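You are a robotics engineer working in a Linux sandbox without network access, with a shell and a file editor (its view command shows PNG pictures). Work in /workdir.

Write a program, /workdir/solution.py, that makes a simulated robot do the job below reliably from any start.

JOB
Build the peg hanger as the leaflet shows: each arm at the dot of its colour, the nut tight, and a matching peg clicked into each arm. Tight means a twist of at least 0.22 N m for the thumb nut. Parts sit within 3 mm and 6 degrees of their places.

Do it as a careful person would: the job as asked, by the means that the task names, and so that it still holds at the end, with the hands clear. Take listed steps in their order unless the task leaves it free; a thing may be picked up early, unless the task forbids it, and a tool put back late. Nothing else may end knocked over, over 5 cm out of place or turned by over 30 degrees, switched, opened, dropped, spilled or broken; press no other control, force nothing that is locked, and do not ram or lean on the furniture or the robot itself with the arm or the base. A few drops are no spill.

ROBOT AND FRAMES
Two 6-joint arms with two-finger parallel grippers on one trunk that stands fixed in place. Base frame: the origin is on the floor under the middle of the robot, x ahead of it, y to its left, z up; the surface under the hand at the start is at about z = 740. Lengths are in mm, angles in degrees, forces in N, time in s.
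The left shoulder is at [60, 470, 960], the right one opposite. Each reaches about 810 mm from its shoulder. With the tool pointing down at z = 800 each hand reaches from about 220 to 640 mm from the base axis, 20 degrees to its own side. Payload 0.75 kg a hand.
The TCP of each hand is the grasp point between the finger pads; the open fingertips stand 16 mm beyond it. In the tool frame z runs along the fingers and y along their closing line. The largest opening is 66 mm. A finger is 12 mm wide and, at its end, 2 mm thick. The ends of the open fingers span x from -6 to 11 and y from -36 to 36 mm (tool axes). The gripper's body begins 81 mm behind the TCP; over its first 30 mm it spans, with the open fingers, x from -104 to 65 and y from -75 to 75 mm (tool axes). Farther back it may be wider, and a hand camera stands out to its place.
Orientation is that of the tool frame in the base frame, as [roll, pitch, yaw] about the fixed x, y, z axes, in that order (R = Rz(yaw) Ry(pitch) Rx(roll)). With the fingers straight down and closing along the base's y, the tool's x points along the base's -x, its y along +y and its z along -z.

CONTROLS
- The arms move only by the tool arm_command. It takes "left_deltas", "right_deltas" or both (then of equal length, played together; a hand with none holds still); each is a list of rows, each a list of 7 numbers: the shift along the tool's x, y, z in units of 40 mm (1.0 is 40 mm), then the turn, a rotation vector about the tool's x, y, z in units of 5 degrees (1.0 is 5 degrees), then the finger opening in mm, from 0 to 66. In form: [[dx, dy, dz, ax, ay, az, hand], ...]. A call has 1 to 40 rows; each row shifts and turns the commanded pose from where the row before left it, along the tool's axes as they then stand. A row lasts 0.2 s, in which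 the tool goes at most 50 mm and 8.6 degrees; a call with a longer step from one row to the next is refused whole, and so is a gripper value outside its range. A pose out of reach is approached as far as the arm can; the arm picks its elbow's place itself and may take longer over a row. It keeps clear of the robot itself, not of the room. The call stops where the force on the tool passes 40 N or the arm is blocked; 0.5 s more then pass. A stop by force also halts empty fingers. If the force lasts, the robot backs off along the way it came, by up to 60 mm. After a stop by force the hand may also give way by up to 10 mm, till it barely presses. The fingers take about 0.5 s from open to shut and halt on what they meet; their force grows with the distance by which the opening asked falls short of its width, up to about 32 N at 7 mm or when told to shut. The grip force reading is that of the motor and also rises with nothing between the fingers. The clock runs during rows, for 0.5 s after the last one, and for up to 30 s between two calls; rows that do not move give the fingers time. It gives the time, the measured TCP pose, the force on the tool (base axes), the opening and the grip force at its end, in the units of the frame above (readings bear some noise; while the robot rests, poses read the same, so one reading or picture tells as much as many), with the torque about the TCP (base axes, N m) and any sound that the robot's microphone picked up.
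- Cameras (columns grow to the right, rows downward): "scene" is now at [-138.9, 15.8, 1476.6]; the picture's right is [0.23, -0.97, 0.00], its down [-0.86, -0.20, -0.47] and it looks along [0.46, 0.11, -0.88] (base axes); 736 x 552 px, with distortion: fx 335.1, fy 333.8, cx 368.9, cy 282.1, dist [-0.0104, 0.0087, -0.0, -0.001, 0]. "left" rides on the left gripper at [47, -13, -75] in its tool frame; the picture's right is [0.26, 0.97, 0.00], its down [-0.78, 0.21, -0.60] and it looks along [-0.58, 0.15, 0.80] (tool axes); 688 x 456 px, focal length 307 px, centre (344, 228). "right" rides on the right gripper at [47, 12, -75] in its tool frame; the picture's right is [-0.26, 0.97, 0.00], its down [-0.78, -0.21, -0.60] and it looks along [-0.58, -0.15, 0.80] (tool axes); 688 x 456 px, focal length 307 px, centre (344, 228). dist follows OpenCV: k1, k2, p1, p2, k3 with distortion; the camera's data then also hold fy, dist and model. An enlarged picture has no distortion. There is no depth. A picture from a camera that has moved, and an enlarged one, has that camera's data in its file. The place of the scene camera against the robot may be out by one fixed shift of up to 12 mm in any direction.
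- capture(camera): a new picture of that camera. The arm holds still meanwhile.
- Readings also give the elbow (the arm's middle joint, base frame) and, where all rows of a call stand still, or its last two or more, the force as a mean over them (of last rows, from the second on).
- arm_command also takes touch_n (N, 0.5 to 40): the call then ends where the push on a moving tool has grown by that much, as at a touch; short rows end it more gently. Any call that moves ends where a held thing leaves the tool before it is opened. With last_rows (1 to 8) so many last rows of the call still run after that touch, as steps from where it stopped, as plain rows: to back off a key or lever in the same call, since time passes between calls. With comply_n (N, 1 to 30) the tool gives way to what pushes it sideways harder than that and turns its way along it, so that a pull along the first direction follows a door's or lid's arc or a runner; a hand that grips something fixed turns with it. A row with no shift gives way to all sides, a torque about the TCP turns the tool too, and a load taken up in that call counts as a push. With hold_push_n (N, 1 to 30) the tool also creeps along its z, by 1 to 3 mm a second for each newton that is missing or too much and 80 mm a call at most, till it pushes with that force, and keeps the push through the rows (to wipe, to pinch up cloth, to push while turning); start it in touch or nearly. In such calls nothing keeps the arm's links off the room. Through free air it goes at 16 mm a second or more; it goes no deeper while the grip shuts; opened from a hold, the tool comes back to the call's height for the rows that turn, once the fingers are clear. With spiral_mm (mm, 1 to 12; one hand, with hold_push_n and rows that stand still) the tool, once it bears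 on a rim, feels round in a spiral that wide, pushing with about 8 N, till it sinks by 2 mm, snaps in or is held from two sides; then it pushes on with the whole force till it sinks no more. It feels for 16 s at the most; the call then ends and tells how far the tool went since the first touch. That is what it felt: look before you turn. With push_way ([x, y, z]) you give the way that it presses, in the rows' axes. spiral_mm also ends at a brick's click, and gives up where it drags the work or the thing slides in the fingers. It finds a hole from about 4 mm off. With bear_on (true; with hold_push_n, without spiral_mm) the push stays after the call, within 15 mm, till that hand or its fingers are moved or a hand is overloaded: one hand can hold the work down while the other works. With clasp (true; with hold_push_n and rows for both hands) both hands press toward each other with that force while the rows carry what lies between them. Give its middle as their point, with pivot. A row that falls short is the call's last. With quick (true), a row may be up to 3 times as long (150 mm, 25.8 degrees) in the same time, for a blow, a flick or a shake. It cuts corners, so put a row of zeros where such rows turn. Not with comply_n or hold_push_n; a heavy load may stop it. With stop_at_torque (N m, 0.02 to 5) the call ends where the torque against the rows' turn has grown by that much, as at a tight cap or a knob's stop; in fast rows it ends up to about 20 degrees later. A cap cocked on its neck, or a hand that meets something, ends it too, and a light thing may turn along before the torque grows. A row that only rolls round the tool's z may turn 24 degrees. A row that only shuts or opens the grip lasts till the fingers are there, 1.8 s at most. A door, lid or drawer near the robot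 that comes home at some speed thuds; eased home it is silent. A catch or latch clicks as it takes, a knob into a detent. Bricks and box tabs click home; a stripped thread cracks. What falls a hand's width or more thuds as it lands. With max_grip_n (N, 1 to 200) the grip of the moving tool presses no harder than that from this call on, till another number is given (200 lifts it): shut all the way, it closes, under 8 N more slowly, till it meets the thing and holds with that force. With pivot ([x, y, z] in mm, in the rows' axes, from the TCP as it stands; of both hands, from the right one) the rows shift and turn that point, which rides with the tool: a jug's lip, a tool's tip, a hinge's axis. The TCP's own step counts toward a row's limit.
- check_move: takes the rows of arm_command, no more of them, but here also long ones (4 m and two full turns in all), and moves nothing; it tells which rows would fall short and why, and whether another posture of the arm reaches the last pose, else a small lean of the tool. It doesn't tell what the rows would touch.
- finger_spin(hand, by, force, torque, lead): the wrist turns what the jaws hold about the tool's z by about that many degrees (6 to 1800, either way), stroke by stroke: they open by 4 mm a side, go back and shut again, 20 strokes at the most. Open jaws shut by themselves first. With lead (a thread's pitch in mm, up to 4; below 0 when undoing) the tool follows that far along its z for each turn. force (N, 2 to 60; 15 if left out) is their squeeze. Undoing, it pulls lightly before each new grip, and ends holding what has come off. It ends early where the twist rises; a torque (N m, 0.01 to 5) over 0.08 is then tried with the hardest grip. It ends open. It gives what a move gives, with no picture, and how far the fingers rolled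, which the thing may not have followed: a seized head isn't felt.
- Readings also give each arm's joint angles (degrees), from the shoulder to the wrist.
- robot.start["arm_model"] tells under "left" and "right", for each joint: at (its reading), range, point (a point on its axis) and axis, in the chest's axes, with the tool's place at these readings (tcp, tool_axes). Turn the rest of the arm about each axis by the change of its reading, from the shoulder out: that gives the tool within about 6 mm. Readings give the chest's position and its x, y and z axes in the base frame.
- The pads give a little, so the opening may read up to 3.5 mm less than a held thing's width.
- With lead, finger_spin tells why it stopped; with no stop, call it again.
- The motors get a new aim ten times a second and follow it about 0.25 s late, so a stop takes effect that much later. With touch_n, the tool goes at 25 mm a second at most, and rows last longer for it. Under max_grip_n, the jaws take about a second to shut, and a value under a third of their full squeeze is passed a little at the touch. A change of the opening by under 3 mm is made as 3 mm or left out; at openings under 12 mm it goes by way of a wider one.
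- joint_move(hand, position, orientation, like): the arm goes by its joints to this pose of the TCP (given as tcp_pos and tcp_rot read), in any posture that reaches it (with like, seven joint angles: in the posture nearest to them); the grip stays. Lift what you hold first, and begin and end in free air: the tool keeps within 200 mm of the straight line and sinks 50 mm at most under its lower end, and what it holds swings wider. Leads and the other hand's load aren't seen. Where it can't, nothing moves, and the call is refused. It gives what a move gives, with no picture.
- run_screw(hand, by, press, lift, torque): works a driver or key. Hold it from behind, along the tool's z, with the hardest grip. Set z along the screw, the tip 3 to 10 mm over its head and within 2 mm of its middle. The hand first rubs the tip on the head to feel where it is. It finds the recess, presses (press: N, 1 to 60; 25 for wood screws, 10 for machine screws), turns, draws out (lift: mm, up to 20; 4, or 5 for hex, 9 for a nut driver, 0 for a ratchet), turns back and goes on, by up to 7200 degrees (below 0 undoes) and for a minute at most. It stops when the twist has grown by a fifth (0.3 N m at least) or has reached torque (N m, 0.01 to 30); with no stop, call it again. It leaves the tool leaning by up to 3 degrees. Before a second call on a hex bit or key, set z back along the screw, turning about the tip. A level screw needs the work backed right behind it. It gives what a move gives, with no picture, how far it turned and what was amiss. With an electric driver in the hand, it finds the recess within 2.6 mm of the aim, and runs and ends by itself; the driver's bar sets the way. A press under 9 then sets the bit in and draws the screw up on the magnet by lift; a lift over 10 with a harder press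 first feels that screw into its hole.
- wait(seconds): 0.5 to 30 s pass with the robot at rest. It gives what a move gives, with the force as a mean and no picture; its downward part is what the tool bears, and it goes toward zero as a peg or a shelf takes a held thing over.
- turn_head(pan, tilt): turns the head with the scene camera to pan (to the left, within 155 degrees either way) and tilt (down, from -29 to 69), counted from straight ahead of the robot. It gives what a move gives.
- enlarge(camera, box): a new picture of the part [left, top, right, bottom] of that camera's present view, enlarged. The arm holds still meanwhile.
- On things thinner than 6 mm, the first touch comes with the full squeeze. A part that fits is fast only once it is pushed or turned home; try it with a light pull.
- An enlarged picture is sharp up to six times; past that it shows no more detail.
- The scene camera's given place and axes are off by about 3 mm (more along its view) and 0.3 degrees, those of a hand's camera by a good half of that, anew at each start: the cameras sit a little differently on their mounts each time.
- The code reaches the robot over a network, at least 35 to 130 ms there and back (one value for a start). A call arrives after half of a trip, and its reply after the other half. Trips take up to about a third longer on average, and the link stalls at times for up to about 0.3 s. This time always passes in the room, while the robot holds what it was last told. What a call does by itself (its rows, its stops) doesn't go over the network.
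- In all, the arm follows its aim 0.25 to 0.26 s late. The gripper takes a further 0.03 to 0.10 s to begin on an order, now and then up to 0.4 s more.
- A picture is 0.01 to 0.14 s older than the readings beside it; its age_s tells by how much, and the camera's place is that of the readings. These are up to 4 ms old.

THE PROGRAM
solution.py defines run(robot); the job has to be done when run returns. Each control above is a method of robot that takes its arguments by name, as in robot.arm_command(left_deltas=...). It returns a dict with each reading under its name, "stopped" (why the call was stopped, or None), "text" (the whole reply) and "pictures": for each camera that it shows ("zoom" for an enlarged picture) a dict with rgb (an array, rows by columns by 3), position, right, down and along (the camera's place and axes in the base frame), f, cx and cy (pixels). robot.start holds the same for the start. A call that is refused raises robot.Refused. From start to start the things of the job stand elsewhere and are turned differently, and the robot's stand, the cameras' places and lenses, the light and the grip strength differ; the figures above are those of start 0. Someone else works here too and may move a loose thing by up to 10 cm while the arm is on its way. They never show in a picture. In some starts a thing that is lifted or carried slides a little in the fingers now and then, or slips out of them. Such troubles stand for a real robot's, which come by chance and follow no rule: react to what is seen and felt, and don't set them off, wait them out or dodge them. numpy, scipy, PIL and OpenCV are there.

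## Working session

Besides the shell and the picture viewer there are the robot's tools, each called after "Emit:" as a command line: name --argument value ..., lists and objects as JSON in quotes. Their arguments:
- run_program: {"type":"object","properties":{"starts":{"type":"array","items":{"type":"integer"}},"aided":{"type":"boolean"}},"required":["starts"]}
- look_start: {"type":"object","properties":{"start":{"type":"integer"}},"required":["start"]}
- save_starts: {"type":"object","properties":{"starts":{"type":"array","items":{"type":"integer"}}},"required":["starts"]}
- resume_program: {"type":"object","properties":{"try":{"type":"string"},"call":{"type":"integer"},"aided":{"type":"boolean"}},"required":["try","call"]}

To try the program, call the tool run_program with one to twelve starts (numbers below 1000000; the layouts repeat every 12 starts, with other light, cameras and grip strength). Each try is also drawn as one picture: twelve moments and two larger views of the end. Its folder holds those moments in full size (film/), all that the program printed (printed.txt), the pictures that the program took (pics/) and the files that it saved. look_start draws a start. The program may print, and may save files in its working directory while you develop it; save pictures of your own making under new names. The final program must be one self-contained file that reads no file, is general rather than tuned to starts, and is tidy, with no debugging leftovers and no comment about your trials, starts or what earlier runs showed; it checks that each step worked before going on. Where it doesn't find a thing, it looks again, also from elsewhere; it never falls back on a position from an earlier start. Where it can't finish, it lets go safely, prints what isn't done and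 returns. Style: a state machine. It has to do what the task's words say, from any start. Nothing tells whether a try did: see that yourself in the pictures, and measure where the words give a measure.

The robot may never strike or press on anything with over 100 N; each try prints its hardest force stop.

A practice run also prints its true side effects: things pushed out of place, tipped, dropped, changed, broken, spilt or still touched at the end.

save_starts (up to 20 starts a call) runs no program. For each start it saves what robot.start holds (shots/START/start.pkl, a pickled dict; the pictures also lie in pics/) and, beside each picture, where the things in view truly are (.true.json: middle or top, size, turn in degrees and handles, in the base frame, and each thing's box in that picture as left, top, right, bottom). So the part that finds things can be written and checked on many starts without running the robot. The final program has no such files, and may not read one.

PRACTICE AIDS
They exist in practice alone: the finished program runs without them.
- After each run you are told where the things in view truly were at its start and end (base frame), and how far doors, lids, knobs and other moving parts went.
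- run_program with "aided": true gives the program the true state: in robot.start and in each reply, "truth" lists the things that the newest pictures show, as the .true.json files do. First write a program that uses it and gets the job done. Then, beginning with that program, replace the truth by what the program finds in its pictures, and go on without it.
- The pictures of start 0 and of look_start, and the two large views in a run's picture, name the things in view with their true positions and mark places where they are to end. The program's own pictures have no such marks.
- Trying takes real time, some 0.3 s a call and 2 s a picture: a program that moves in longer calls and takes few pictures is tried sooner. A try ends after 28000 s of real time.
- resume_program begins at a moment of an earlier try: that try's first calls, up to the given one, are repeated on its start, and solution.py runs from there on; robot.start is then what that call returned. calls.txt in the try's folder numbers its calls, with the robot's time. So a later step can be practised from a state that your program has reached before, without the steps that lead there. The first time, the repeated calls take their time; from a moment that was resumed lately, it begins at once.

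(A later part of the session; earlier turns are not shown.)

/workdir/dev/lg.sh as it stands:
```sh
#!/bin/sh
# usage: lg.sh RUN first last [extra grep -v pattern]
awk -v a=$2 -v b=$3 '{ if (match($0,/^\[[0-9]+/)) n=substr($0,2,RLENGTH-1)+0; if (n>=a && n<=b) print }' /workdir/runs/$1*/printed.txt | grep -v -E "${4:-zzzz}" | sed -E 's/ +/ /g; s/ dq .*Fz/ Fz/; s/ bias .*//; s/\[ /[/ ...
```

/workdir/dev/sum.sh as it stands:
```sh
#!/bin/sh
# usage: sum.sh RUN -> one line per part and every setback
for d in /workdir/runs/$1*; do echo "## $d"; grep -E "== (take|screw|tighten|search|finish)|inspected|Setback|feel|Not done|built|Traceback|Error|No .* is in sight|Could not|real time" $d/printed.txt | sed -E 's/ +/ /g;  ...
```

Emit:
run_program --starts '[38,46,47,44]'

```text
start 38: the program ran to its end; ended at 925 s after 643 calls; force stops 0; side effects: ph peg6 is still touched; picture: runs/032_start38/film.png
truly, at the start (base frame, mm): hanger arm middle [558.0, 231.0, 749.0], turned -117.0 degrees; hanger arm middle [433.0, 131.0, 749.0], turned 164.0 degrees; hanger arm middle [331.0, 308.0, 749.0], turned 30.0 degrees; hanger arm middle [683.0, 229.0, 749.0], turned -95.0 degrees; hanger arm middle [464.0, 313.0, 749.0], turned 3.0 degrees; hanger arm middle [524.0, 353.0, 749.0], turned 0.0 degrees; hanger arm middle [647.0, 130.0, 749.0], turned -161.0 degrees; hanger arm middle [405.0, 195.0, 749.0], turned 16.0 degrees; clamping disc middle [304.0, 34.0, 744.0], turned 112.0 degrees; swivel peg middle [523.0, -316.0, 785.0], turned -109.0 degrees; swivel peg middle [561.0, -380.0, 785.0], turned -109.0 degrees; swivel peg middle [554.0, -226.0, 785.0], turned -109.0 degrees; swivel peg middle [592.0, -289.0, 785.0], turned -109.0 degrees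; swivel peg middle [607.0, -244.0, 785.0], turned -109.0 degrees; swivel peg middle [539.0, -271.0, 785.0], turned -109.0 degrees; swivel peg middle [576.0, -334.0, 785.0], turned -109.0 degrees
truly, at the end (base frame, mm): hanger arm middle [523.0, 76.0, 828.0], turned 87.0 degrees; hanger arm middle [469.0, 55.0, 828.0], turned 133.0 degrees; hanger arm middle [595.0, -1.0, 828.0], turned -3.0 degrees; hanger arm middle [466.0, -51.0, 828.0], turned -137.0 degrees; hanger arm middle [519.0, -74.0, 828.0], turned -91.0 degrees; hanger arm middle [573.0, -53.0, 828.0], turned -46.0 degrees; hanger arm middle [445.0, 2.0, 828.0], turned -180.0 degrees; hanger arm middle [575.0, 52.0, 828.0], turned 42.0 degrees; clamping disc middle [520.0, 0.0, 837.0], turned -165.0 degrees; swivel peg middle [519.0, -115.0, 863.0], turned -95.0 degrees; swivel peg middle [560.0, -380.0, 785.0], turned -108.0 degrees; swivel peg middle [636.0, -3.0, 863.0], turned -45.0 degrees; swivel peg middle [590.0, -288.0, 785.0], turned -108.0 degrees; swivel peg middle [525.0, 117.0, 863.0], turned 88.0 degrees; swivel peg middle [537.0, -271.0, 785.0], turned -108.0 degrees; swivel peg middle [404.0, 1.0, 869.0], turned -2.0 degrees
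-1  1  1] bias [ 0.07  0.17 -0.29 -0.28  0.04  0.06] Fz 3.1 
[628 912s 4564r]    nudge [-0.49  0.16 -1.3  -0.53 -0.22 -0.07] dq [ 0.01  0.    0.02 -0.03 -0.01 -0.18] way [ 1  1  1 -1 -1  1] bias [ 0.07  0.17 -0.29 -0.45 -0.02  0.25] Fz 2.5 
[629 912s 4570r]    fingers 0 13.9 [ 0.72 -0.03 -0.1  -0.31 -0.34  0.34]  -0.12
[629 912s 4570r] == insert
[630 918s 4608r]    follow 24 [ 0.31 -3.28  0.15  0.   -0.13 -0.26] bias [ 0.04  0.64 -1.14  0.04  0.58  0.08]
[631 918s 4610r]    fit s green 128 0.9 93 [ 0.26  0.1  -0.01 -0.01 -0.01 -0.01]
[632 918s 4612r]    fit l green 128 0.9 114 [-0.46  2.14 -0.92 -0.04  0.14 -0.14]
[633 918s 4614r]    fit r green 128 0.96 103 [ 0.27 -0.54 -1.62 -0.02 -0.08 -0.23]
[633 918s 4614r]    fit s+l+r green 132 0.68 175 [-0.21 -0.5   0.54  0.01 -0.13  1.53]
[633 918s 4614r]    located tip [-0.81  2.7  25.68] turn [ 0.01 -0.    1.29]
[634 920s 4623r]    follow 2 [ 0.91 -1.98  0.39 -0.02 -0.19  0.13] bias [ 0.17  0.29 -0.45  0.05  0.19  0.36]
[635 920s 4629r]    nudge [-0.88 -1.64 -2.22 -0.37  0.1   0.07] dq [ 0.19  0.5   0.11 -0.06 -0.21  0.23] way [ 1  1  1  1 -1  1] bias [ 0.15  0.17 -0.56  0.26 -0.02  0.3 ] Fz 3.0 
[636 920s 4631r]    fit s green 128 0.85 53 [ 0.01  0.07 -0.01 -0.01 -0.01 -0.07]
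[637 920s 4632r]    fit l green 128 0.93 112 [ 0.03  1.9  -0.79 -0.02 -0.01 -0.  ]
[638 920s 4634r]    fit r green 128 0.92 96 [-0.09 -0.54 -1.48 -0.02 -0.05 -0.12]
[638 920s 4634r]    fit s+l+r green 132 0.63 149 [ 0.18 -0.4  -0.05  0.98 -0.04  1.24]
[638 920s 4634r]    located tip [ 1.06  1.43 11.72] turn [ 1.35 -0.14  1.37]
[639 922s 4647r]    nudge [-1.67  1.55  0.62 -0.58  0.77  0.18] dq [-0.03  0.11  0.01  0.79 -0.52  0.88] way [-1  1  1  1 -1  1] bias [-0.04  0.06 -0.22  0.2  -0.36  0.04] Fz 3.0 
[640 922s 4657r]    nudge [ 0.79  0.49 -1.18 -0.49  0.41  0.04] dq [-0.17  0.01  0.36 -0.12 -0.65 -0.19] way [-1  1  1 -1 -1 -1] bias [-0.05  0.06 -0.46  0.23  0.18  0.  ] Fz 3.7 
[641 923s 4669r]    nudge [-0.45 -0.15 -2.71 -0.16  1.14  0.14] dq [-0.29  0.06  0.28  1.01  0.05 -0.7 ] way [-1  1  1  1  1 -1] bias [ 0.01  0.   -0.74 -0.06  0.45  0.07] Fz 2.1 
[642 924s 4682r]    nudge! [ 0.02  0.24  2.94 -0.41  0.39  0.16] dq [ 0.3  -0.05  0.3  -0.82 -0.66  0.36] way [ 1  1  1 -1 -1  1] bias [ 0.01  0.   -0.74 -0.06  0.45  0.07] Fz 5.6 
[643 925s 4695r]    press 3 [ 0.04  0.44  5.94 -0.37  0.29  0.09] dQ [ 0.04  0.01  0.2  -0.04 -0.33  0.05] B [-0.   -0.23 -0.27  0.03 -0.02 -0.06] [1.8 2.7 5.1] 13.9  
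[643 925s 4695r] == click
real time 4695

start 46: the program ran to its end; ended at 1012 s after 759 calls; force stops 0; side effects: ph peg5 is still touched; picture: runs/032_start46/film.png
truly, at the start (base frame, mm): hanger arm middle [662.0, 283.0, 749.0], turned -71.0 degrees; hanger arm middle [537.0, 158.0, 749.0], turned 154.0 degrees; hanger arm middle [533.0, 402.0, 749.0], turned 122.0 degrees; hanger arm middle [765.0, 322.0, 749.0], turned 86.0 degrees; hanger arm middle [528.0, 292.0, 749.0], turned 13.0 degrees; hanger arm middle [679.0, 412.0, 749.0], turned -127.0 degrees; hanger arm middle [676.0, 182.0, 749.0], turned -154.0 degrees; hanger arm middle [404.0, 125.0, 749.0], turned -13.0 degrees; clamping disc middle [329.0, -182.0, 744.0], turned -34.0 degrees; swivel peg middle [553.0, -293.0, 785.0], turned -101.0 degrees; swivel peg middle [599.0, -351.0, 785.0], turned -101.0 degrees; swivel peg middle [572.0, -199.0, 785.0], turned -101.0 degrees; swivel peg middle [617.0, -257.0, 785.0], turned -101.0 degrees; swivel peg middle [626.0, -209.0, 785.0], turned -101.0 degrees; swivel peg middle [562.0, -246.0, 785.0], turned -101.0 degrees; swivel peg middle [608.0, -304.0, 785.0], turned -101.0 degrees
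truly, at the end (base frame, mm): hanger arm middle [569.0, -76.0, 828.0], turned -93.0 degrees; hanger arm middle [624.0, -53.0, 828.0], turned -45.0 degrees; hanger arm middle [645.0, -2.0, 828.0], turned -1.0 degrees; hanger arm middle [517.0, -53.0, 828.0], turned -137.0 degrees; hanger arm middle [571.0, 74.0, 828.0], turned 89.0 degrees; hanger arm middle [519.0, 53.0, 828.0], turned 132.0 degrees; hanger arm middle [496.0, -2.0, 828.0], turned -179.0 degrees; hanger arm middle [625.0, 51.0, 828.0], turned 43.0 degrees; clamping disc middle [572.0, -1.0, 837.0], turned 159.0 degrees; swivel peg middle [567.0, -117.0, 863.0], turned -95.0 degrees; swivel peg middle [597.0, -349.0, 785.0], turned -101.0 degrees; swivel peg middle [687.0, -3.0, 863.0], turned -54.0 degrees; swivel peg middle [655.0, 79.0, 863.0], turned 42.0 degrees; swivel peg middle [572.0, 115.0, 863.0], turned 91.0 degrees; swivel peg middle [654.0, -82.0, 870.0], turned -40.0 degrees; swivel peg middle [454.0, -3.0, 863.0], turned 3.0 degrees
97  0.28  0.66] Fz 1.3 
[744 999s 4559r]    fingers 0 14.0 [ 1.73  0.62  1.64 -0.08 -0.6   0.24]  0.0
[744 999s 4559r] == insert
[745 1004s 4599r]    follow 20 [-0.98  1.94 -1.58 -0.23 -0.07  0.05] bias [-0.12 -0.16  0.06  0.54  0.15 -0.44]
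[746 1004s 4602r]    fit s yellow 128 0.95 130 [ 0.29  0.21  0.    0.01  0.   -0.11]
[747 1004s 4605r]    fit l yellow 128 0.96 79 [-0.84  0.59  0.15  0.02 -0.05 -0.09]
[748 1004s 4607r]    fit r yellow 128 1.0 64 [ 0.08 -0.83  0.78 -0.01 -0.01 -0.09]
[748 1004s 4608r]    fit s+l+r yellow 132 0.67 182 [ 0.18 -2.88  0.01 -0.14 -1.13 -1.04]
[748 1004s 4608r]    located tip [-2.6   3.51 23.43] turn [  1.43  -0.04 179.11]
[749 1006s 4621r]    follow 2 [-1.5  -0.31 -2.19 -0.12  0.41 -0.02] bias [-0.03  0.01 -0.26  0.04 -0.15 -0.16]
[750 1006s 4631r]    nudge [-0.36 -0.16  0.81  0.07 -0.2   0.01] dq [-0.02 -0.06  0.41  0.54 -0.9  -0.78] way [ 1 -1  1  1 -1 -1] bias [ 0.02  0.07 -0.18 -0.12 -0.43  0.05] Fz -1.7 
[751 1006s 4634r]    fit s yellow 128 0.98 127 [-0.04 -0.03  0.    0.01  0.    0.01]
[752 1006s 4637r]    fit l yellow 128 0.96 79 [-0.72  0.58  0.19  0.02 -0.04 -0.08]
[753 1006s 4641r]    fit r yellow 128 0.97 95 [ 0.05 -0.52  0.42 -0.01 -0.03 -0.03]
[753 1006s 4641r]    fit s+l+r yellow 132 0.67 183 [ 0.2  -0.15  1.49 -0.52  0.68 -1.79]
[753 1006s 4641r]    located tip [-0.2  -0.14 16.3 ] turn [ -1.19  -1.12 178.2 ]
[754 1008s 4651r]    nudge [ 0.69 -0.33  0.2   0.35 -2.08 -1.44] dq [-0.11  0.    1.55  2.3  -2.22 -3.  ] way [-1 -1  1  1 -1 -1] bias [-0.13  0.06 -0.27  0.68  0.02 -0.79] Fz -3.6 
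[755 1009s 4656r]    nudge [-0.32  0.49  0.59  0.81 -1.95 -0.9 ] dq [-0.17 -0.08  0.2   1.79  0.15 -1.8 ] way [-1 -1  1  1  1 -1] bias [-0.18  0.14 -0.47  0.46  0.29 -0.65] Fz -2.7 
[756 1009s 4663r]    nudge [-0.31  0.35  0.78  0.86 -1.94 -0.85] dq [-0.04 -0.02  0.02  0.2   0.04 -0.2 ] way [-1 -1  1  1  1 -1] bias [-0.21  0.14 -0.46  0.46  0.27 -0.76] Fz -4.0 
[757 1010s 4675r]    nudge! [ 3.28  0.18  4.36  0.2  -0.87  0.39] dq [-0.5   2.01 -3.87 -0.59  3.52  0.01] way [-1  1 -1 -1  1  1] bias [-0.21  0.14 -0.46  0.46  0.27 -0.76] Fz 2.0 
[758 1011s 4685r]    nudge! [ 3.3   0.84  6.12  0.24 -0.52  0.36] dq [-0.    0.29 -0.63 -0.21  0.57  0.49] way [ 1  1 -1 -1  1  1] bias [-0.21  0.14 -0.46  0.46  0.27 -0.76] Fz 3.1 
[759 1012s 4692r]    press 3 [ 1.86  1.03  6.95  0.02 -0.09  0.42] dQ [ 0.07  0.1  -0.2  -0.4   0.52  0.5 ] B [-0.16 -0.16  0.11  0.35 -0.04 -0.53] [0.5 0.8 3.5] 14.0  
[759 1012s 4693r] == click
real time 4693

start 47: the program ran to its end; ended at 954 s after 710 calls; force stops 0; side effects: ph peg6 is still touched; picture: runs/032_start47/film.png
truly, at the start (base frame, mm): hanger arm middle [602.0, 273.0, 749.0], turned -118.0 degrees; hanger arm middle [399.0, 115.0, 749.0], turned -179.0 degrees; hanger arm middle [409.0, 417.0, 749.0], turned -169.0 degrees; hanger arm middle [674.0, 272.0, 749.0], turned -105.0 degrees; hanger arm middle [461.0, 311.0, 749.0], turned -23.0 degrees; hanger arm middle [632.0, 434.0, 749.0], turned -22.0 degrees; hanger arm middle [649.0, 162.0, 749.0], turned 36.0 degrees; hanger arm middle [449.0, 216.0, 749.0], turned 118.0 degrees; clamping disc middle [379.0, -182.0, 744.0], turned 129.0 degrees; swivel peg middle [570.0, -276.0, 785.0], turned -118.0 degrees; swivel peg middle [597.0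, -345.0, 785.0], turned -118.0 degrees; swivel peg middle [615.0, -191.0, 785.0], turned -118.0 degrees; swivel peg middle [642.0, -260.0, 785.0], turned -118.0 degrees; swivel peg middle [664.0, -217.0, 785.0], turned -118.0 degrees; swivel peg middle [592.0, -234.0, 785.0], turned -118.0 degrees; swivel peg middle [620.0, -302.0, 785.0], turned -118.0 degrees
truly, at the end (base frame, mm): hanger arm middle [569.0, -74.0, 828.0], turned -91.0 degrees; hanger arm middle [518.0, 55.0, 828.0], turned 133.0 degrees; hanger arm middle [645.0, -2.0, 828.0], turned -1.0 degrees; hanger arm middle [516.0, -52.0, 828.0], turned -136.0 degrees; hanger arm middle [573.0, 75.0, 828.0], turned 88.0 degrees; hanger arm middle [622.0, -53.0, 828.0], turned -45.0 degrees; hanger arm middle [495.0, 2.0, 828.0], turned 179.0 degrees; hanger arm middle [624.0, 52.0, 828.0], turned 45.0 degrees; clamping disc middle [570.0, 0.0, 837.0], turned 53.0 degrees; swivel peg middle [574.0, 115.0, 863.0], turned 89.0 degrees; swivel peg middle [594.0, -345.0, 785.0], turned -118.0 degrees; swivel peg middle [639.0, -260.0, 785.0], turned -118.0 degrees; swivel peg middle [569.0, -115.0, 863.0], turned -91.0 degrees; swivel peg middle [590.0, -234.0, 785.0], turned -118.0 degrees; swivel peg middle [454.0, 2.0, 869.0], turned 0.0 degrees; swivel peg middle [545.0, -319.0, 785.0], turned -118.0 degrees
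 -1  1] bias [ 0.05  0.3  -0.4  -0.08  0.44 -0.07] Fz 3.2 
[695 939s 4521r]    nudge [ 0.75  0.16 -0.05  0.28 -0.29  0.18] dq [-0.02  0.12 -0.01  0.18 -0.02 -0.12] way [-1  1  1  1 -1 -1] bias [ 0.05  0.19 -0.23 -0.02  0.44 -0.16] Fz 2.6 
[696 940s 4523r]    fingers 0 13.9 [-0.79 -0.05 -0.76 -0.12  0.26  0.06]  0.13
[696 940s 4523r] == insert
[697 946s 4557r]    follow 25 [ 1.15 -0.87  0.82  0.11 -0.3  -0.18] bias [ 0.    0.24 -0.32 -0.01  0.38  0.15]
[698 946s 4559r]    fit s green 128 0.88 70 [-0.01 -0.03 -0.01 -0.   -0.01  0.03]
[699 946s 4563r]    fit l green 128 0.69 91 [ 0.16  1.03 -0.74 -0.02  0.05 -0.08]
[700 946s 4568r]    fit r green 128 0.92 84 [-0.38 -0.47 -0.82 -0.02 -0.11 -0.19]
[700 946s 4568r]    fit s+l+r green 132 0.78 240 [ 0.32 -0.26 -0.15  0.63  0.01 -0.49]
[700 946s 4568r]    located tip [-1.06  0.61 25.67] turn [ 0.51  0.31 -0.7 ]
[701 948s 4586r]    follow 2 [ 0.8  -0.43  0.03 -0.25 -0.39 -0.03] bias [-0.05  0.07 -0.    0.5   0.19 -0.15]
[702 948s 4598r]    nudge [ 0.38 -0.08 -0.41  0.1  -0.11  0.07] dq [-0.1   0.26  0.37  0.87 -0.32 -0.81] way [-1  1  1  1 -1 -1] bias [ 0.01  0.09 -0.2   0.25  0.38  0.26] Fz 3.7 
[703 948s 4600r]    fit s green 128 0.97 60 [ 0.1   0.4  -0.01 -0.   -0.01 -0.23]
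[704 948s 4602r]    fit l green 128 0.68 86 [ 0.13  0.59 -0.68 -0.01 -0.01 -0.01]
[705 948s 4605r]    fit r green 128 0.93 97 [ 0.35 -0.79 -1.18 -0.01 -0.03  0.01]
[705 948s 4605r]    fit s+l+r green 132 0.82 232 [-0.13 -0.05  0.76 -0.44  0.1  -0.06]
[705 948s 4605r]    located tip [-0.62 -0.07 14.35] turn [-0.55  0.21  0.24]
[706 950s 4619r]    nudge [-0.59 -0.41  0.82  0.15  0.1  -0.11] dq [ 0.14  0.12  0.11 -0.39 -0.1   0.71] way [ 1  1  1 -1 -1  1] bias [ 0.04  0.23 -0.31  0.17  0.27  0.15] Fz 3.3 
[707 951s 4630r]    nudge [-0.28 -0.16 -0.7   0.14  0.08 -0.22] dq [ 0.02  0.14  0.03  0.03 -0.22 -0.  ] way [ 1  1  1 -1 -1 -1] bias [ 0.07  0.17 -0.34  0.07  0.25  0.04] Fz 2.7 
[708 952s 4636r]    nudge! [-0.23  0.82  3.21  0.17  0.   -0.18] dq [ 0.08  0.31  0.07  0.18 -0.4  -0.3 ] way [ 1  1  1  1 -1 -1] bias [ 0.07  0.17 -0.34  0.07  0.25  0.04] Fz 4.9 
[709 953s 4643r]    nudge! [-0.09  1.21  4.7   0.28 -0.06  0.06] dq [-0.04  0.13 -0.08  0.21  0.04 -0.41] way [-1  1  1  1 -1 -1] bias [ 0.07  0.17 -0.34  0.07  0.25  0.04] Fz 4.8 
[710 954s 4656r]    press 3 [-0.09  1.02  6.66 -0.06  0.12 -0.03] dQ [ 0.06  0.18 -0.49 -0.52  0.42  0.7 ] B [ 0.03  0.06 -0.13  0.15  0.15 -0.14] [-9.8 -7.7  2.8] 13.9  
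[710 954s 4656r] == click
real time 4656

start 44: the program ran to its end; ended at 1013 s after 803 calls; force stops 0; side effects: ph peg3 is still touched; picture: runs/032_start44/film.png
truly, at the start (base frame, mm): hanger arm middle [623.0, 267.0, 749.0], turned 18.0 degrees; hanger arm middle [517.0, 197.0, 749.0], turned -8.0 degrees; hanger arm middle [559.0, 397.0, 749.0], turned -14.0 degrees; hanger arm middle [639.0, 344.0, 749.0], turned 0.0 degrees; hanger arm middle [376.0, 259.0, 749.0], turned -11.0 degrees; hanger arm middle [779.0, 431.0, 749.0], turned 169.0 degrees; hanger arm middle [717.0, 275.0, 749.0], turned 93.0 degrees; hanger arm middle [484.0, 325.0, 749.0], turned -2.0 degrees; clamping disc middle [386.0, -56.0, 744.0], turned 113.0 degrees; swivel peg middle [547.0, -271.0, 785.0], turned -119.0 degrees; swivel peg middle [573.0, -340.0, 785.0], turned -119.0 degrees; swivel peg middle [593.0, -187.0, 785.0], turned -119.0 degrees; swivel peg middle [619.0, -256.0, 785.0], turned -119.0 degrees; swivel peg middle [642.0, -214.0, 785.0], turned -119.0 degrees; swivel peg middle [570.0, -229.0, 785.0], turned -119.0 degrees; swivel peg middle [596.0, -298.0, 785.0], turned -119.0 degrees
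truly, at the end (base frame, mm): hanger arm middle [568.0, -26.0, 828.0], turned -92.0 degrees; hanger arm middle [622.0, -5.0, 828.0], turned -46.0 degrees; hanger arm middle [645.0, 45.0, 828.0], turned -4.0 degrees; hanger arm middle [516.0, -3.0, 828.0], turned -136.0 degrees; hanger arm middle [574.0, 124.0, 828.0], turned 86.0 degrees; hanger arm middle [518.0, 103.0, 828.0], turned 133.0 degrees; hanger arm middle [495.0, 51.0, 828.0], turned 179.0 degrees; hanger arm middle [625.0, 100.0, 828.0], turned 42.0 degrees; clamping disc middle [570.0, 48.0, 837.0], turned 11.0 degrees; swivel peg middle [576.0, 165.0, 863.0], turned 86.0 degrees; swivel peg middle [570.0, -340.0, 785.0], turned -119.0 degrees; swivel peg middle [453.0, 51.0, 863.0], turned 2.0 degrees; swivel peg middle [368.0, -2.0, 987.0], turned 30.0 degrees; swivel peg middle [567.0, -67.0, 863.0], turned -91.0 degrees; swivel peg middle [567.0, -229.0, 785.0], turned -118.0 degrees; swivel peg middle [686.0, 42.0, 863.0], turned 40.0 degrees
,20 az-29 t69 b67) R(0,20 az120 t69 b63) L(0,41 az-59 t45 b82) L(0,41 az-48 t45 b45)
[785 985s 4547r]    follow 23 [-0.46  1.12  2.    0.14  0.16  0.1 ] bias [ 0.    0.34 -0.05 -0.33  0.    0.38]
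[786 985s 4548r]    fit r blue 132 0.96 45 [ 0.33 -2.16 -1.79  0.04 -0.49 -4.89]
[787 987s 4556r]    follow 8 [-0.86  2.02  2.27  0.27  0.26  0.21] bias [-0.    0.5  -0.24 -0.4   0.    0.36]
[788 988s 4559r]    nudge [-0.77  1.03 -0.69  0.32 -0.05  0.13] dq [-0.06  1.28 -0.4  -0.68  0.02  1.29] way [-1  1 -1 -1  1  1] bias [-0.11  0.55 -0.44 -0.31  0.17 -0.1 ] Fz 5.3 
[789 989s 4563r]    nudge [ 0.96  0.38 -0.12  0.2  -0.03  0.08] dq [-0.16  0.71 -0.69 -0.1  -0.01 -0.09] way [-1  1 -1 -1  1 -1] bias [-0.05  0.47 -0.23 -0.33  0.34 -0.08] Fz 6.0 
[790 990s 4566r]    nudge [ 0.74  0.15 -0.51 -0.11 -0.01  0.  ] dq [ 0.04  0.17 -0.15  0.    0.26 -0.19] way [ 1  1 -1  1  1 -1] bias [-0.    0.33 -0.07 -0.18  0.41 -0.04] Fz 3.9 
[791 990s 4573r]    fingers 0 14.0 [ 0.09  0.2  -0.13 -0.1   0.13 -0.05]  0.09
[791 990s 4573r] == hand_over
[792 998s 4614r]    follow 35 [-0.06 -1.55  0.76 -0.21 -0.48 -0.21] bias [ 0.    0.56 -0.42  0.33  0.38  0.17]
[793 1002s 4621r]    follow 12 [-0.87  0.98 -1.6   0.21  0.12 -0.12] bias [ 0.02  0.07 -0.29  0.   -0.04  0.05]
[794 1002s 4622r]    fit l blue 132 0.94 112 [-0.51  1.95 -2.36  0.07  0.49 -0.87]
[795 1003s 4626r]    follow 4 [-1.57  1.64 -1.52  0.4   0.16 -0.21] bias [ 0.    0.17 -0.33  0.   -0.29  0.11]
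[796 1004s 4628r]    nudge [ 0.79 -0.72  0.32 -0.14 -0.09  0.2 ] dq [ 0.06  0.79 -0.77 -0.41 -0.66  0.71] way [ 0  1 -1  0 -1  1] bias [ 0.    0.06 -0.19  0.26 -0.12 -0.41] Fz -0.4 
[797 1005s 4630r]    nudge [ 0.17 -1.2   0.11 -0.05 -0.22 -0.31] dq [-0.02  0.04 -0.02  0.61  0.05 -1.02] way [-1  1 -1  1  1 -1] bias [-0.02  0.02 -0.34 -0.16  0.49  0.3 ] Fz -0.4 
[798 1005s 4632r]    nudge [-0.67  1.59 -2.58  0.84  0.47 -0.04] dq [-0.04  0.01 -0.07 -0.6   1.14  0.81] way [-1  1 -1 -1  1  1] bias [-0.04  0.02 -0.51  0.27  0.14 -0.05] Fz -3.4 
[799 1006s 4635r]    nudge [ 0.64  0.04  0.97  0.16  0.28 -0.12] dq [-0.14 -0.04 -0.28  0.79 -0.29 -0.7 ] way [-1  1 -1  1 -1 -1] bias [ 0.12  0.07 -0.45 -0.31  0.14  0.53] Fz 0.1 
[800 1007s 4637r]    fingers 0 13.7 [ 0.77 -0.54  0.43  0.05 -0.08  0.11]  -0.05
[801 1009s 4646r]    fingers 27.0 26.9 [ 1.18 -0.11 -0.16  0.18 -0.08  0.  ]  -0.06
[802 1012s 4662r]    follow 13 [ 1.13  0.66 -1.69 -0.08  0.53  0.17] bias [-0.27 -0.52  0.39  0.38 -0.   -0.45]
[803 1013s 4667r] == insert
real time 4667
```

```bash
cd /workdir/dev; sh sum.sh 032 | sed -E 's/ b[0-9]+\)/)/g' | cut -c1-150
```

```text
## /workdir/runs/032_start38

[31 46s 136r] green arm 0 L(53,7 97 t0) L(53,7 -140 t0) L(3,12 -140 t54) L(3,12 0 t54)
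Setback: the green arm is not where it was
[37 59s 167r] green arm 0 L(53,7 -147 t19) L(53,7 -60 t19) R(3,12 119 t58) R(3,12 0 t58)
[49 81s 244r] green arm 0 R(3,12 119 t58) R(3,12 0 t58) feel  -> gap -0.16 off 0.29
[77 128s 427r] red arm -90 L(53,7 -128 t0) L(53,7 -120 t0) R(53,7 59 t29) R(53,7 89 t29)
[91 152s 503r] red arm -90 R(53,7 59 t29) R(53,7 89 t29) feel  -> gap -0.03 off 0.36
[127 196s 692r] red arm 91 L(53,7 62 t20) L(53,7 -88 t19) feel  -> gap -0.01 off 0.84
[157 232s 851r] green arm 180 L(53,7 -47 t30)(-52,8) L(53,7 -60 t29) L(53,7 -60 t29) L(53,7 0 t29)
[168 251s 924r] green arm 180 L(53,7 -60 t29) L(53,7 0 t29)  -> gap -0.13 off 0.02
[198 277s 1023r] yellow arm -46 L(3,12 0 t40) L(3,12 -45 t40)  -> gap 0.06 off 0.55
[225 306s 1137r] blue arm 45 L(53,7 82 t0) L(53,7 59 t0) R(3,12 59 t40) R(3,12 44 t40)
[240 331s 1204r] blue arm 45 R(3,12 59 t40) R(3,12 44 t40) feel  -> gap -0.11 off 0.6
[270 364s 1360r] blue arm -136 L(91,11 -50 t47) L(91,11 -35 t48) R(53,7 99 t19) R(53,7 43 t20)
Setback: the left hand was stopped in row 6 (left hand): the held thing left the tool; the commanded pose is now the measured one
[287 383s 1433r] blue arm -136 L(91,11 -27 t34) L(91,11 -75 t34) R(53,7 59 t9) R(53,7 43 t9)
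[302 407s 1527r] blue arm -136 R(53,7 59 t9) R(53,7 43 t9)  -> gap -0.08 off 0.94
[330 433s 1640r] yellow arm 133 L(53,7 -15 t30) L(53,7 -46 t29) feel  -> gap -0.05 off 0.38
[361 466s 1787r] dark disc -1 R(0,5 45 t31) R(0,5 43 t31)  -> gap -0.29 off 1.55
[389 494s 1907r] teal nut 0 R(0,9 89 t38) R(0,9 67 t38) feel  -> gap 9.55 off 1.06
[420 530s 2025r] == screw
[479 739s 3555r] == tighten  -> gap 0.61 off 1.11
[491 752s 3627r] green peg -3 R(0,41 -19 t54) R(0,41 41 t54)  -> gap -0.22 off 0.25
[529 787s 3843r] red peg -92 R(0,20 -19 t19) R(0,20 -1 t20) feel  -> gap -0.37 off 0.16
[571 842s 4232r] red peg 86 R(0,41 -19 t29) R(0,41 59 t29) L(0,20 -120 t76) L(0,20 -3 t75)  -> gap -0.21 off 0.11
[620 900s 4525r] green peg -180 R(0,20 -19 t19) R(0,20 90 t20)
real time 4695
## /workdir/runs/032_start44

[31 44s 134r] green arm -1 L(53,7 -137 t0) L(53,7 -120 t0) L(3,12 -120 t58) L(3,12 0 t58)
[45 67s 201r] green arm -1 L(3,12 -120 t58) L(3,12 0 t58) feel  -> gap -0.08 off 0.56
[74 98s 321r] red arm 88 L(53,7 169 t30^) L(53,7 -91 t30^)  -> gap -0.02 off 0.31
[98 125s 408r] red arm -91 L(53,7 18 t20) L(53,7 -59 t19) R(53,7 120 t49) R(53,7 88 t50)
[110 146s 489r] red arm -91 R(53,7 120 t49) R(53,7 88 t50)  -> gap -0.09 off 0.25
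[155 182s 631r] green arm 178 L(91,11 -42 t47) L(91,11 84 t48) L(53,7 39 t29) L(53,7 -1 t29)
[169 204s 716r] green arm 178 L(53,7 39 t29) L(53,7 -1 t29)  -> gap -0.06 off 0.65
[197 229s 829r] blue arm 44 L(53,7 -98 t0) L(53,7 100 t0) R(3,12 100 t54) R(3,12 44 t54)
[212 255s 904r] blue arm 44 R(3,12 100 t54) R(3,12 44 t54) feel  -> gap -0.12 off 0.23
[244 289s 1059r] yellow arm -45 L(3,12 -8 t44) L(3,12 -45 t43)  -> gap 0.02 off 0.26
[270 317s 1154r] yellow arm 136 L(66,7 -11 t40) L(66,7 -44 t36)
Setback: the left hand missed the yellow arm
[284 333s 1198r] yellow arm 136 L(91,11 3 t34) L(91,11 -45 t34) L(53,7 -60 t29) L(53,7 -44 t29)
[298 353s 1267r] yellow arm 136 L(53,7 -60 t29) L(53,7 -44 t29) feel  -> gap -0.05 off 0.34
[325 377s 1383r] blue arm -135 L(53,7 0 t19) L(53,7 -59 t19) R(53,7 120 t29) R(53,7 45 t29)
[340 400s 1466r] blue arm -135 R(53,7 120 t29) R(53,7 45 t29) feel feel
Setback: the right hand cannot reach that far
[392 452s 1735r] blue arm -135 R(66,7 59 t19) R(66,7 44 t19) feel
Setback: the right hand cannot reach that far
[426 490s 1880r] blue arm -135 R(38,7 59 t29) R(38,7 44 t29)  -> gap -0.05 off 0.53
[453 516s 1962r] dark disc 0 L(0,5 -46 t31) L(0,5 -37 t31) feel
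Setback: the dark disc has slipped in the left hand
[485 556s 2060r] dark disc 0 L(0,5 -50 t32) L(0,5 -30 t32) feel  -> gap -0.17 off 2.25
[516 590s 2176r] teal nut -1 L(0,9 -82 t44) L(0,9 -38 t45)  -> gap 9.18 off 0.73
[542 614s 2280r] == screw
[599 784s 3505r] == tighten  -> gap 1.11 off 0.72
[615 799s 3614r] green peg -4 R(0,41 -29 t38) R(0,41 59 t38) L(0,20 -120 t69) L(0,20 -48 t69)  -> gap -0.19 off 0.37
[664 850s 3878r] red peg 86 R(0,20 -29 t69) R(0,20 120 t69) L(0,41 -59 t38) L(0,41 -3 t38)  -> gap -0.17 off 0.27
[710 905s 4146r] red peg -91 R(0,41 -29 t45) R(0,41 -1 t45)  -> gap 0.45 off 0.27
[746 939s 4264r] green peg -180 R(0,20 -29 t45) R(0,20 90 t45)  -> gap 0.41 off 0.24
[784 977s 4535r] blue peg 42 R(0,20 -29 t69) R(0,20 120 t69) L(0,41 -59 t45) L(0,41 -48 t45)
real time 4667
## /workdir/runs/032_start46

[31 46s 127r] green arm 0 L(53,7 -162 t0) L(53,7 -60 t0) R(3,12 119 t58) R(3,12 0 t58)
[46 72s 212r] green arm 0 R(3,12 119 t58) R(3,12 0 t58)  -> gap -0.06 off 0.34
[72 101s 317r] red arm 90 L(53,7 41 t0) L(53,7 20 t0) L(53,7 -160 t49) L(53,7 -89 t49)
[85 120s 367r] red arm 90 L(53,7 -160 t49) L(53,7 -89 t49)  -> gap -0.01 off 0.16
[113 150s 500r] red arm -90 L(3,12 -71 t32) L(3,12 -59 t32) R(53,7 120 t49) R(53,7 90 t49)
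[125 172s 577r] red arm -90 R(53,7 120 t49) R(53,7 90 t49)  -> gap -0.11 off 0.58
[153 197s 674r] green arm -180 L(53,7 -14 t31)(-27,8) L(53,7 -40 t29) R(53,7 -40 t40) R(53,7 0 t40)
[168 224s 757r] green arm -180 R(53,7 -40 t40) R(53,7 0 t40) feel  -> gap -0.09 off 0.51
[200 261s 909r] blue arm 45 L(53,7 -125 t0) L(53,7 20 t0) R(3,12 20 t48) R(3,12 44 t48)
[215 285s 968r] blue arm 45 R(3,12 20 t48) R(3,12 44 t48) feel  -> gap 0.02 off 0.33
[247 320s 1111r] yellow arm -46 L(66,7 -26 t20) L(66,7 -140 t19) L(3,12 40 t48) L(3,12 -45 t48)
[261 341s 1198r] yellow arm -46 L(3,12 40 t48) L(3,12 -45 t48)  -> gap 0.08 off 0.5
[285 370s 1311r] yellow arm 134 L(53,7 53 t30) L(53,7 -45 t29)  -> gap -0.09 off 0.72
[313 399s 1440r] blue arm -136 L(53,7 -28 t51)(52,-16) L(53,7 59 t49) R(53,7 59 t29) R(53,7 44 t29)
Setback: the left hand missed the blue arm
[327 417s 1496r] blue arm -136 L(91,11 -22 t47) L(91,11 -15 t48) R(53,7 -60 t19) R(53,7 44 t19)
[342 443s 1593r] blue arm -136 R(53,7 -60 t19) R(53,7 44 t19) feel  -> gap -0.12 off 0.51
[374 478s 1726r] dark disc -1 L(0,6 -61 t39) L(0,6 -53 t40)  -> gap 0.0 off 0.8
[403 508s 1845r] teal nut 4 R(0,9 91 t44) R(0,9 71 t45) feel  -> gap 9.42 off 0.82
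[437 554s 2038r] == screw
[496 733s 3175r] == tighten  -> gap 0.57 off 1.13
[509 745s 3253r] green peg -1 R(0,41 -11 t61) R(0,41 36 t61)  -> gap -0.23 off 0.18
[551 784s 3498r] red peg 89 R(0,32 79 t76) R(0,32 36 t76)
Setback: the red peg is not where it was
[557 792s 3515r] red peg 89 R(0,41 -11 t38) R(0,41 59 t38) L(0,20 -120 t69) L(0,20 0 t69)  -> gap -0.38 off 0.13
[607 850s 3849r] red peg -93 R(0,20 -11 t29) R(0,20 -2 t29)  -> gap -0.46 off 0.17
[647 888s 4100r] green peg 176 R(0,41 -11 t29) R(0,41 85 t29)  -> gap 0.2 off 0.18
[686 925s 4241r] blue peg 44 R(0,20 -11 t69) R(0,20 120 t69) L(0,41 -59 t45) L(0,41 -45 t45)  -> gap -0.31 off 0.17
[735 985s 4518r] yellow peg -44 R(0,20 -11 t45) R(0,20 45 t45)
real time 4693
## /workdir/runs/032_start47

[31 46s 161r] green arm 0 L(53,7 -52 t0) L(53,7 -100 t0) L(3,12 80 t58) L(3,12 0 t58)
[42 69s 222r] green arm 0 L(3,12 80 t58) L(3,12 0 t58)  -> gap -0.13 off 0.66
[70 100s 327r] red arm 89 L(53,7 156 t30^) L(53,7 -91 t30^)
Setback: the red arm is not where it was
[76 110s 351r] red arm 89 L(66,7 149 t30^) L(66,7 -91 t30^)  -> gap -0.07 off 0.65
[103 141s 464r] red arm -92 L(53,7 132 t0) L(53,7 -59 t0) R(53,7 120 t49) R(53,7 88 t50)
[116 163s 529r] red arm -92 R(53,7 120 t49) R(53,7 88 t50)  -> gap -0.07 off 0.31
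[145 192s 639r] green arm 178 L(66,7 -17 t30)(-40,-8) L(66,7 -59 t29) R(53,7 120 t49) R(53,7 -1 t50)
[160 218s 721r] green arm 178 R(53,7 120 t49) R(53,7 -1 t50) feel  -> gap -0.12 off 0.5
[193 257s 880r] blue arm 44 L(53,7 -161 t0) L(53,7 -60 t0) R(3,12 119 t49) R(3,12 43 t49)
[205 277s 941r] blue arm 44 R(3,12 119 t49) R(3,12 43 t49)  -> gap 0.06 off 0.39
[234 307s 1049r] yellow arm -45 L(3,12 -21 t47) L(3,12 -45 t48)  -> gap -0.06 off 0.1
[261 334s 1164r] yellow arm 135 L(53,7 1 t20) L(53,7 -45 t19)  -> gap -0.07 off 0.87
[286 360s 1274r] blue arm -134 L(91,11 -59 t34) L(91,11 -75 t34) R(53,7 59 t19) R(53,7 45 t19)
[300 385s 1357r] blue arm -134 R(53,7 59 t19) R(53,7 45 t19)
Setback: the blue arm is not where it was
[306 392s 1383r] blue arm -134 R(53,7 83 t30) R(53,7 45 t29)  -> gap -0.18 off 0.56
[348 429s 1564r] dark disc 0 R(0,6 14 t39) R(0,6 22 t40) feel
Setback: the dark disc has slipped in the right hand
[379 490s 1942r] dark disc 0 R(0,6 110 t48) R(0,6 30 t48)  -> gap -0.19 off 2.52
Setback: the dark disc is not home  -> gap -0.19 off 2.51
[415 522s 2037r] dark disc 0 L(0,6 -46 t39) L(0,6 -44 t40)  -> gap -0.14 off 0.27
[448 556s 2164r] teal nut -3 R(0,9 72 t37) R(0,9 64 t38) feel  -> gap 9.48 off 0.54
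[478 588s 2320r] == screw
[537 767s 3627r] == tighten  -> gap 0.25 off 0.55
[549 779s 3683r] green peg 0 R(0,50 63 t38) R(0,50 59 t38) L(0,20 -120 t61) L(0,20 -37 t62)  -> gap -0.24 off 0.29
[601 834s 4054r] red peg 89 R(0,20 -27 t69) R(0,20 120 t69) L(0,41 -59 t38) L(0,41 0 t38)  -> gap -0.06 off 0.41
[651 893s 4286r] red peg -90 R(0,50 63 t45) R(0,50 89 t45)  -> gap 0.36 off 0.2
[689 928s 4501r] green peg -179 R(0,41 -27 t38) R(0,41 90 t38)
real time 4656
```

```bash
cd /workdir/dev; sh lg.sh 032_start44 340 426 "follow|hub|==" | cut -c1-140 | head -90
```

```text
[342 403s 1475r] fit r blue 128 0.97 160 [1.87 -0.35 1.67 0.67 0.42 0.21]
[344 405s 1483r] nudge [0.29 0.41 0.53 0. -0.26 0.05] Fz 3.8 
[345 406s 1486r] nudge [1.61 1.28 0.44 0.2 -0.35 0.1 ] Fz 3.6 
[346 407s 1489r] nudge [0.37 -0.72 -1.36 -0.34 0.46 0.12] Fz 2.6 
[347 408s 1492r] nudge [-0.88 -0.68 -1.04 -0.3 0.78 0.2 ] Fz 2.4 
[348 408s 1495r] nudge [-1.11 -0.58 -0.94 -0.32 0.83 0.3 ] Fz 3.2 
[349 409s 1497r] fingers 0 8.7 [0.21 -0.13 0.11 0.02 -0.14 0.24] -0.07
[352 414s 1515r] fit s+l blue 128 0.87 206 [-0.56 1. 0.17 -0.91 0.26 0.1 ]
[352 414s 1515r] located tip [-1.88 0.23 33.27] turn [-1.11 0.7 0.15]
[354 416s 1521r] nudge [0.4 0.79 2.26 0.19 -0.02 -0.02] Fz 3.9 
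[356 416s 1524r] fit s+l blue 128 0.78 186 [-0.16 -0.34 0.15 -0.5 0.27 0.35]
[356 416s 1524r] located tip [-1. -0.58 21.39] turn [-0.61 0.42 0.29]
[357 417s 1529r] nudge [0.46 -0.15 1.02 -0.14 -0.4 0.17] Fz 2.1 
[358 418s 1534r] nudge [-0.24 -1.18 -2.49 0.13 -0.02 -0.18] Fz 3.2 
[359 419s 1539r] nudge [-0.25 0.05 0.97 -0.22 0.29 0.09] Fz -0.2 
[360 419s 1545r] nudge! [-0.44 1.57 3.33 -0.17 0.28 0.06] Fz 1.5 
[361 420s 1553r] nudge! [0.76 1.49 5.26 -0.02 0.16 -0.18] Fz 4.6 
[362 425s 1578r] feel [0.27 0.1 -6.72 0.15 -0.65 0.09] it sank and bears again, or is held from two sides; the com 
[364 425s 1581r] fit s+l blue 128 0.78 181 [-0.42 -0.63 7.57 -0.88 7.19 0.51]
[364 425s 1581r] located tip [-1.21 -1.01 12.61] turn [-0.66 7.62 1.23]
[368 427s 1603r] fit s+l blue 128 0.81 204 [0.02 0.31 -0.44 -0.04 -0.04 -0.18]
[368 427s 1603r] located tip [-1.31 -0.91 28.46] turn [-0.77 7.7 0.99]
[370 430s 1619r] nudge [0.78 1.29 0.44 0.08 0. 0.07] Fz 0.3 
[372 430s 1623r] fit s+l blue 128 0.91 196 [-0.11 1.46 -0.39 0.72 -0.3 -1.01]
[372 430s 1623r] located tip [-1.5 0.91 19.08] turn [0.66 -0.25 -1.16]
[373 432s 1626r] nudge [-0.87 0.43 1.32 -0.79 0.42 -0.12] Fz 1.6 
[374 432s 1628r] nudge [1.61 1.06 0.21 -0.27 0.32 -0.07] Fz 2.2 
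[375 433s 1630r] nudge [-0.3 -1.43 -2.36 -0.87 0.92 0.11] Fz 0.1 
[376 434s 1635r] nudge! [-1.05 -0.04 3.28 -0.87 0.86 -0.03] Fz 1.7 
[377 435s 1641r] nudge! [0.94 1.07 5.77 -0.54 0.42 -0.04] Fz 3.5 
[378 438s 1662r] feel [-0.04 -1.06 -7.84 0.19 -0.02 0.15] it sank and bears again, or is held from two sides; the com 
[380 438s 1666r] fit s+l blue 128 0.87 187 [-0.38 -0.19 7.65 -0.48 7.5 0.11]
[380 438s 1666r] located tip [-1.2 0.52 12.05] turn [-0.54 6.96 0.42]
[384 440s 1683r] fit s+l blue 128 0.87 208 [0.08 0.08 -0.22 -0.2 0.11 -0.1 ]
[384 440s 1683r] located tip [-1.68 0.89 30.39] turn [-0.63 7.29 0.21]
Setback: the right hand cannot reach that far
[387 447s 1711r] nudge! [0.72 1.23 2.67 0.34 -0.32 -0.02] Fz 7.5 
[388 448s 1717r] fingers 22.0 21.8 [-0.29 -0.65 0.06 -0.12 0.09 0.03] 0.05
[394 456s 1741r] fit r blue 128 1.0 187 [1.41 -0.77 1.24 0.44 0. 0.46]
[396 458s 1744r] nudge [0.32 -0.26 0.9 0.26 -0.23 0.38] Fz 3.5 
[397 459s 1745r] nudge [-0.98 -1.62 -1.83 -0.02 0.2 -0.08] Fz 3.3 
[398 460s 1747r] nudge [-0.29 1.07 -1.29 0.47 -0.41 -0.17] Fz 3.4 
[399 461s 1749r] nudge [-0.94 -0.28 -0.24 -0.23 0.15 0.01] Fz 2.5 
[400 462s 1752r] fingers 0 8.7 [0.27 0.22 0.31 0.01 0.01 0.16] 0.03
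[403 465s 1765r] fit s+l blue 128 0.89 189 [-0.28 1.39 -0.41 -0.75 0.1 0.02]
[403 465s 1765r] located tip [0.4 0.44 32.16] turn [-0.78 0.28 -0.09]
[405 468s 1773r] nudge [-0.83 -0.14 -2.06 -0.24 -0.1 0.15] Fz 2.8 
[407 468s 1776r] fit s+l blue 128 0.84 178 [0.03 0.73 -0.33 -0.42 -0.11 -0.41]
[407 468s 1776r] located tip [0.66 0.46 16.62] turn [-0.19 -0.22 -0.16]
[408 469s 1783r] nudge [-0.85 -1.4 -4.01 -0.3 0.52 -0.15] Fz 1.4 
[409 470s 1786r] nudge [-0.06 -0.1 -0.78 -0.27 0.1 0.14] Fz -0.8 
[410 470s 1788r] nudge! [0.9 2.02 6.11 0.16 -0.16 0.17] Fz 1.4 
[411 471s 1791r] nudge! [0.65 1.79 5.92 -0.02 0.1 0.04] Fz 0.2 
[412 475s 1809r] feel [1.37 -0.74 -8.37 0.5 -0.39 -0.23] it sank and bears again, or is held from two sides; the com 
[414 475s 1811r] fit s+l blue 128 0.8 190 [-0.98 -1.75 9.94 -1.21 7.91 0.8 ]
[414 475s 1811r] located tip [-3.33 -1.07 13.95] turn [-1.33 8.45 0.54]
[418 477s 1821r] fit s+l blue 128 0.86 205 [0.31 0.5 -0.33 0.25 -0.15 -0.15]
[418 477s 1821r] located tip [-4.09 -0.45 31.48] turn [-1.15 8.65 0.34]
Setback: the right hand cannot reach that far
[421 484s 1854r] nudge! [1.4 0.69 3.29 0.2 -0.47 -0.2 ] Fz 6.3 
[422 486s 1863r] fingers 22.0 21.8 [0.34 0.04 -0.19 0.09 -0.13 -0.02] 0.03
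```

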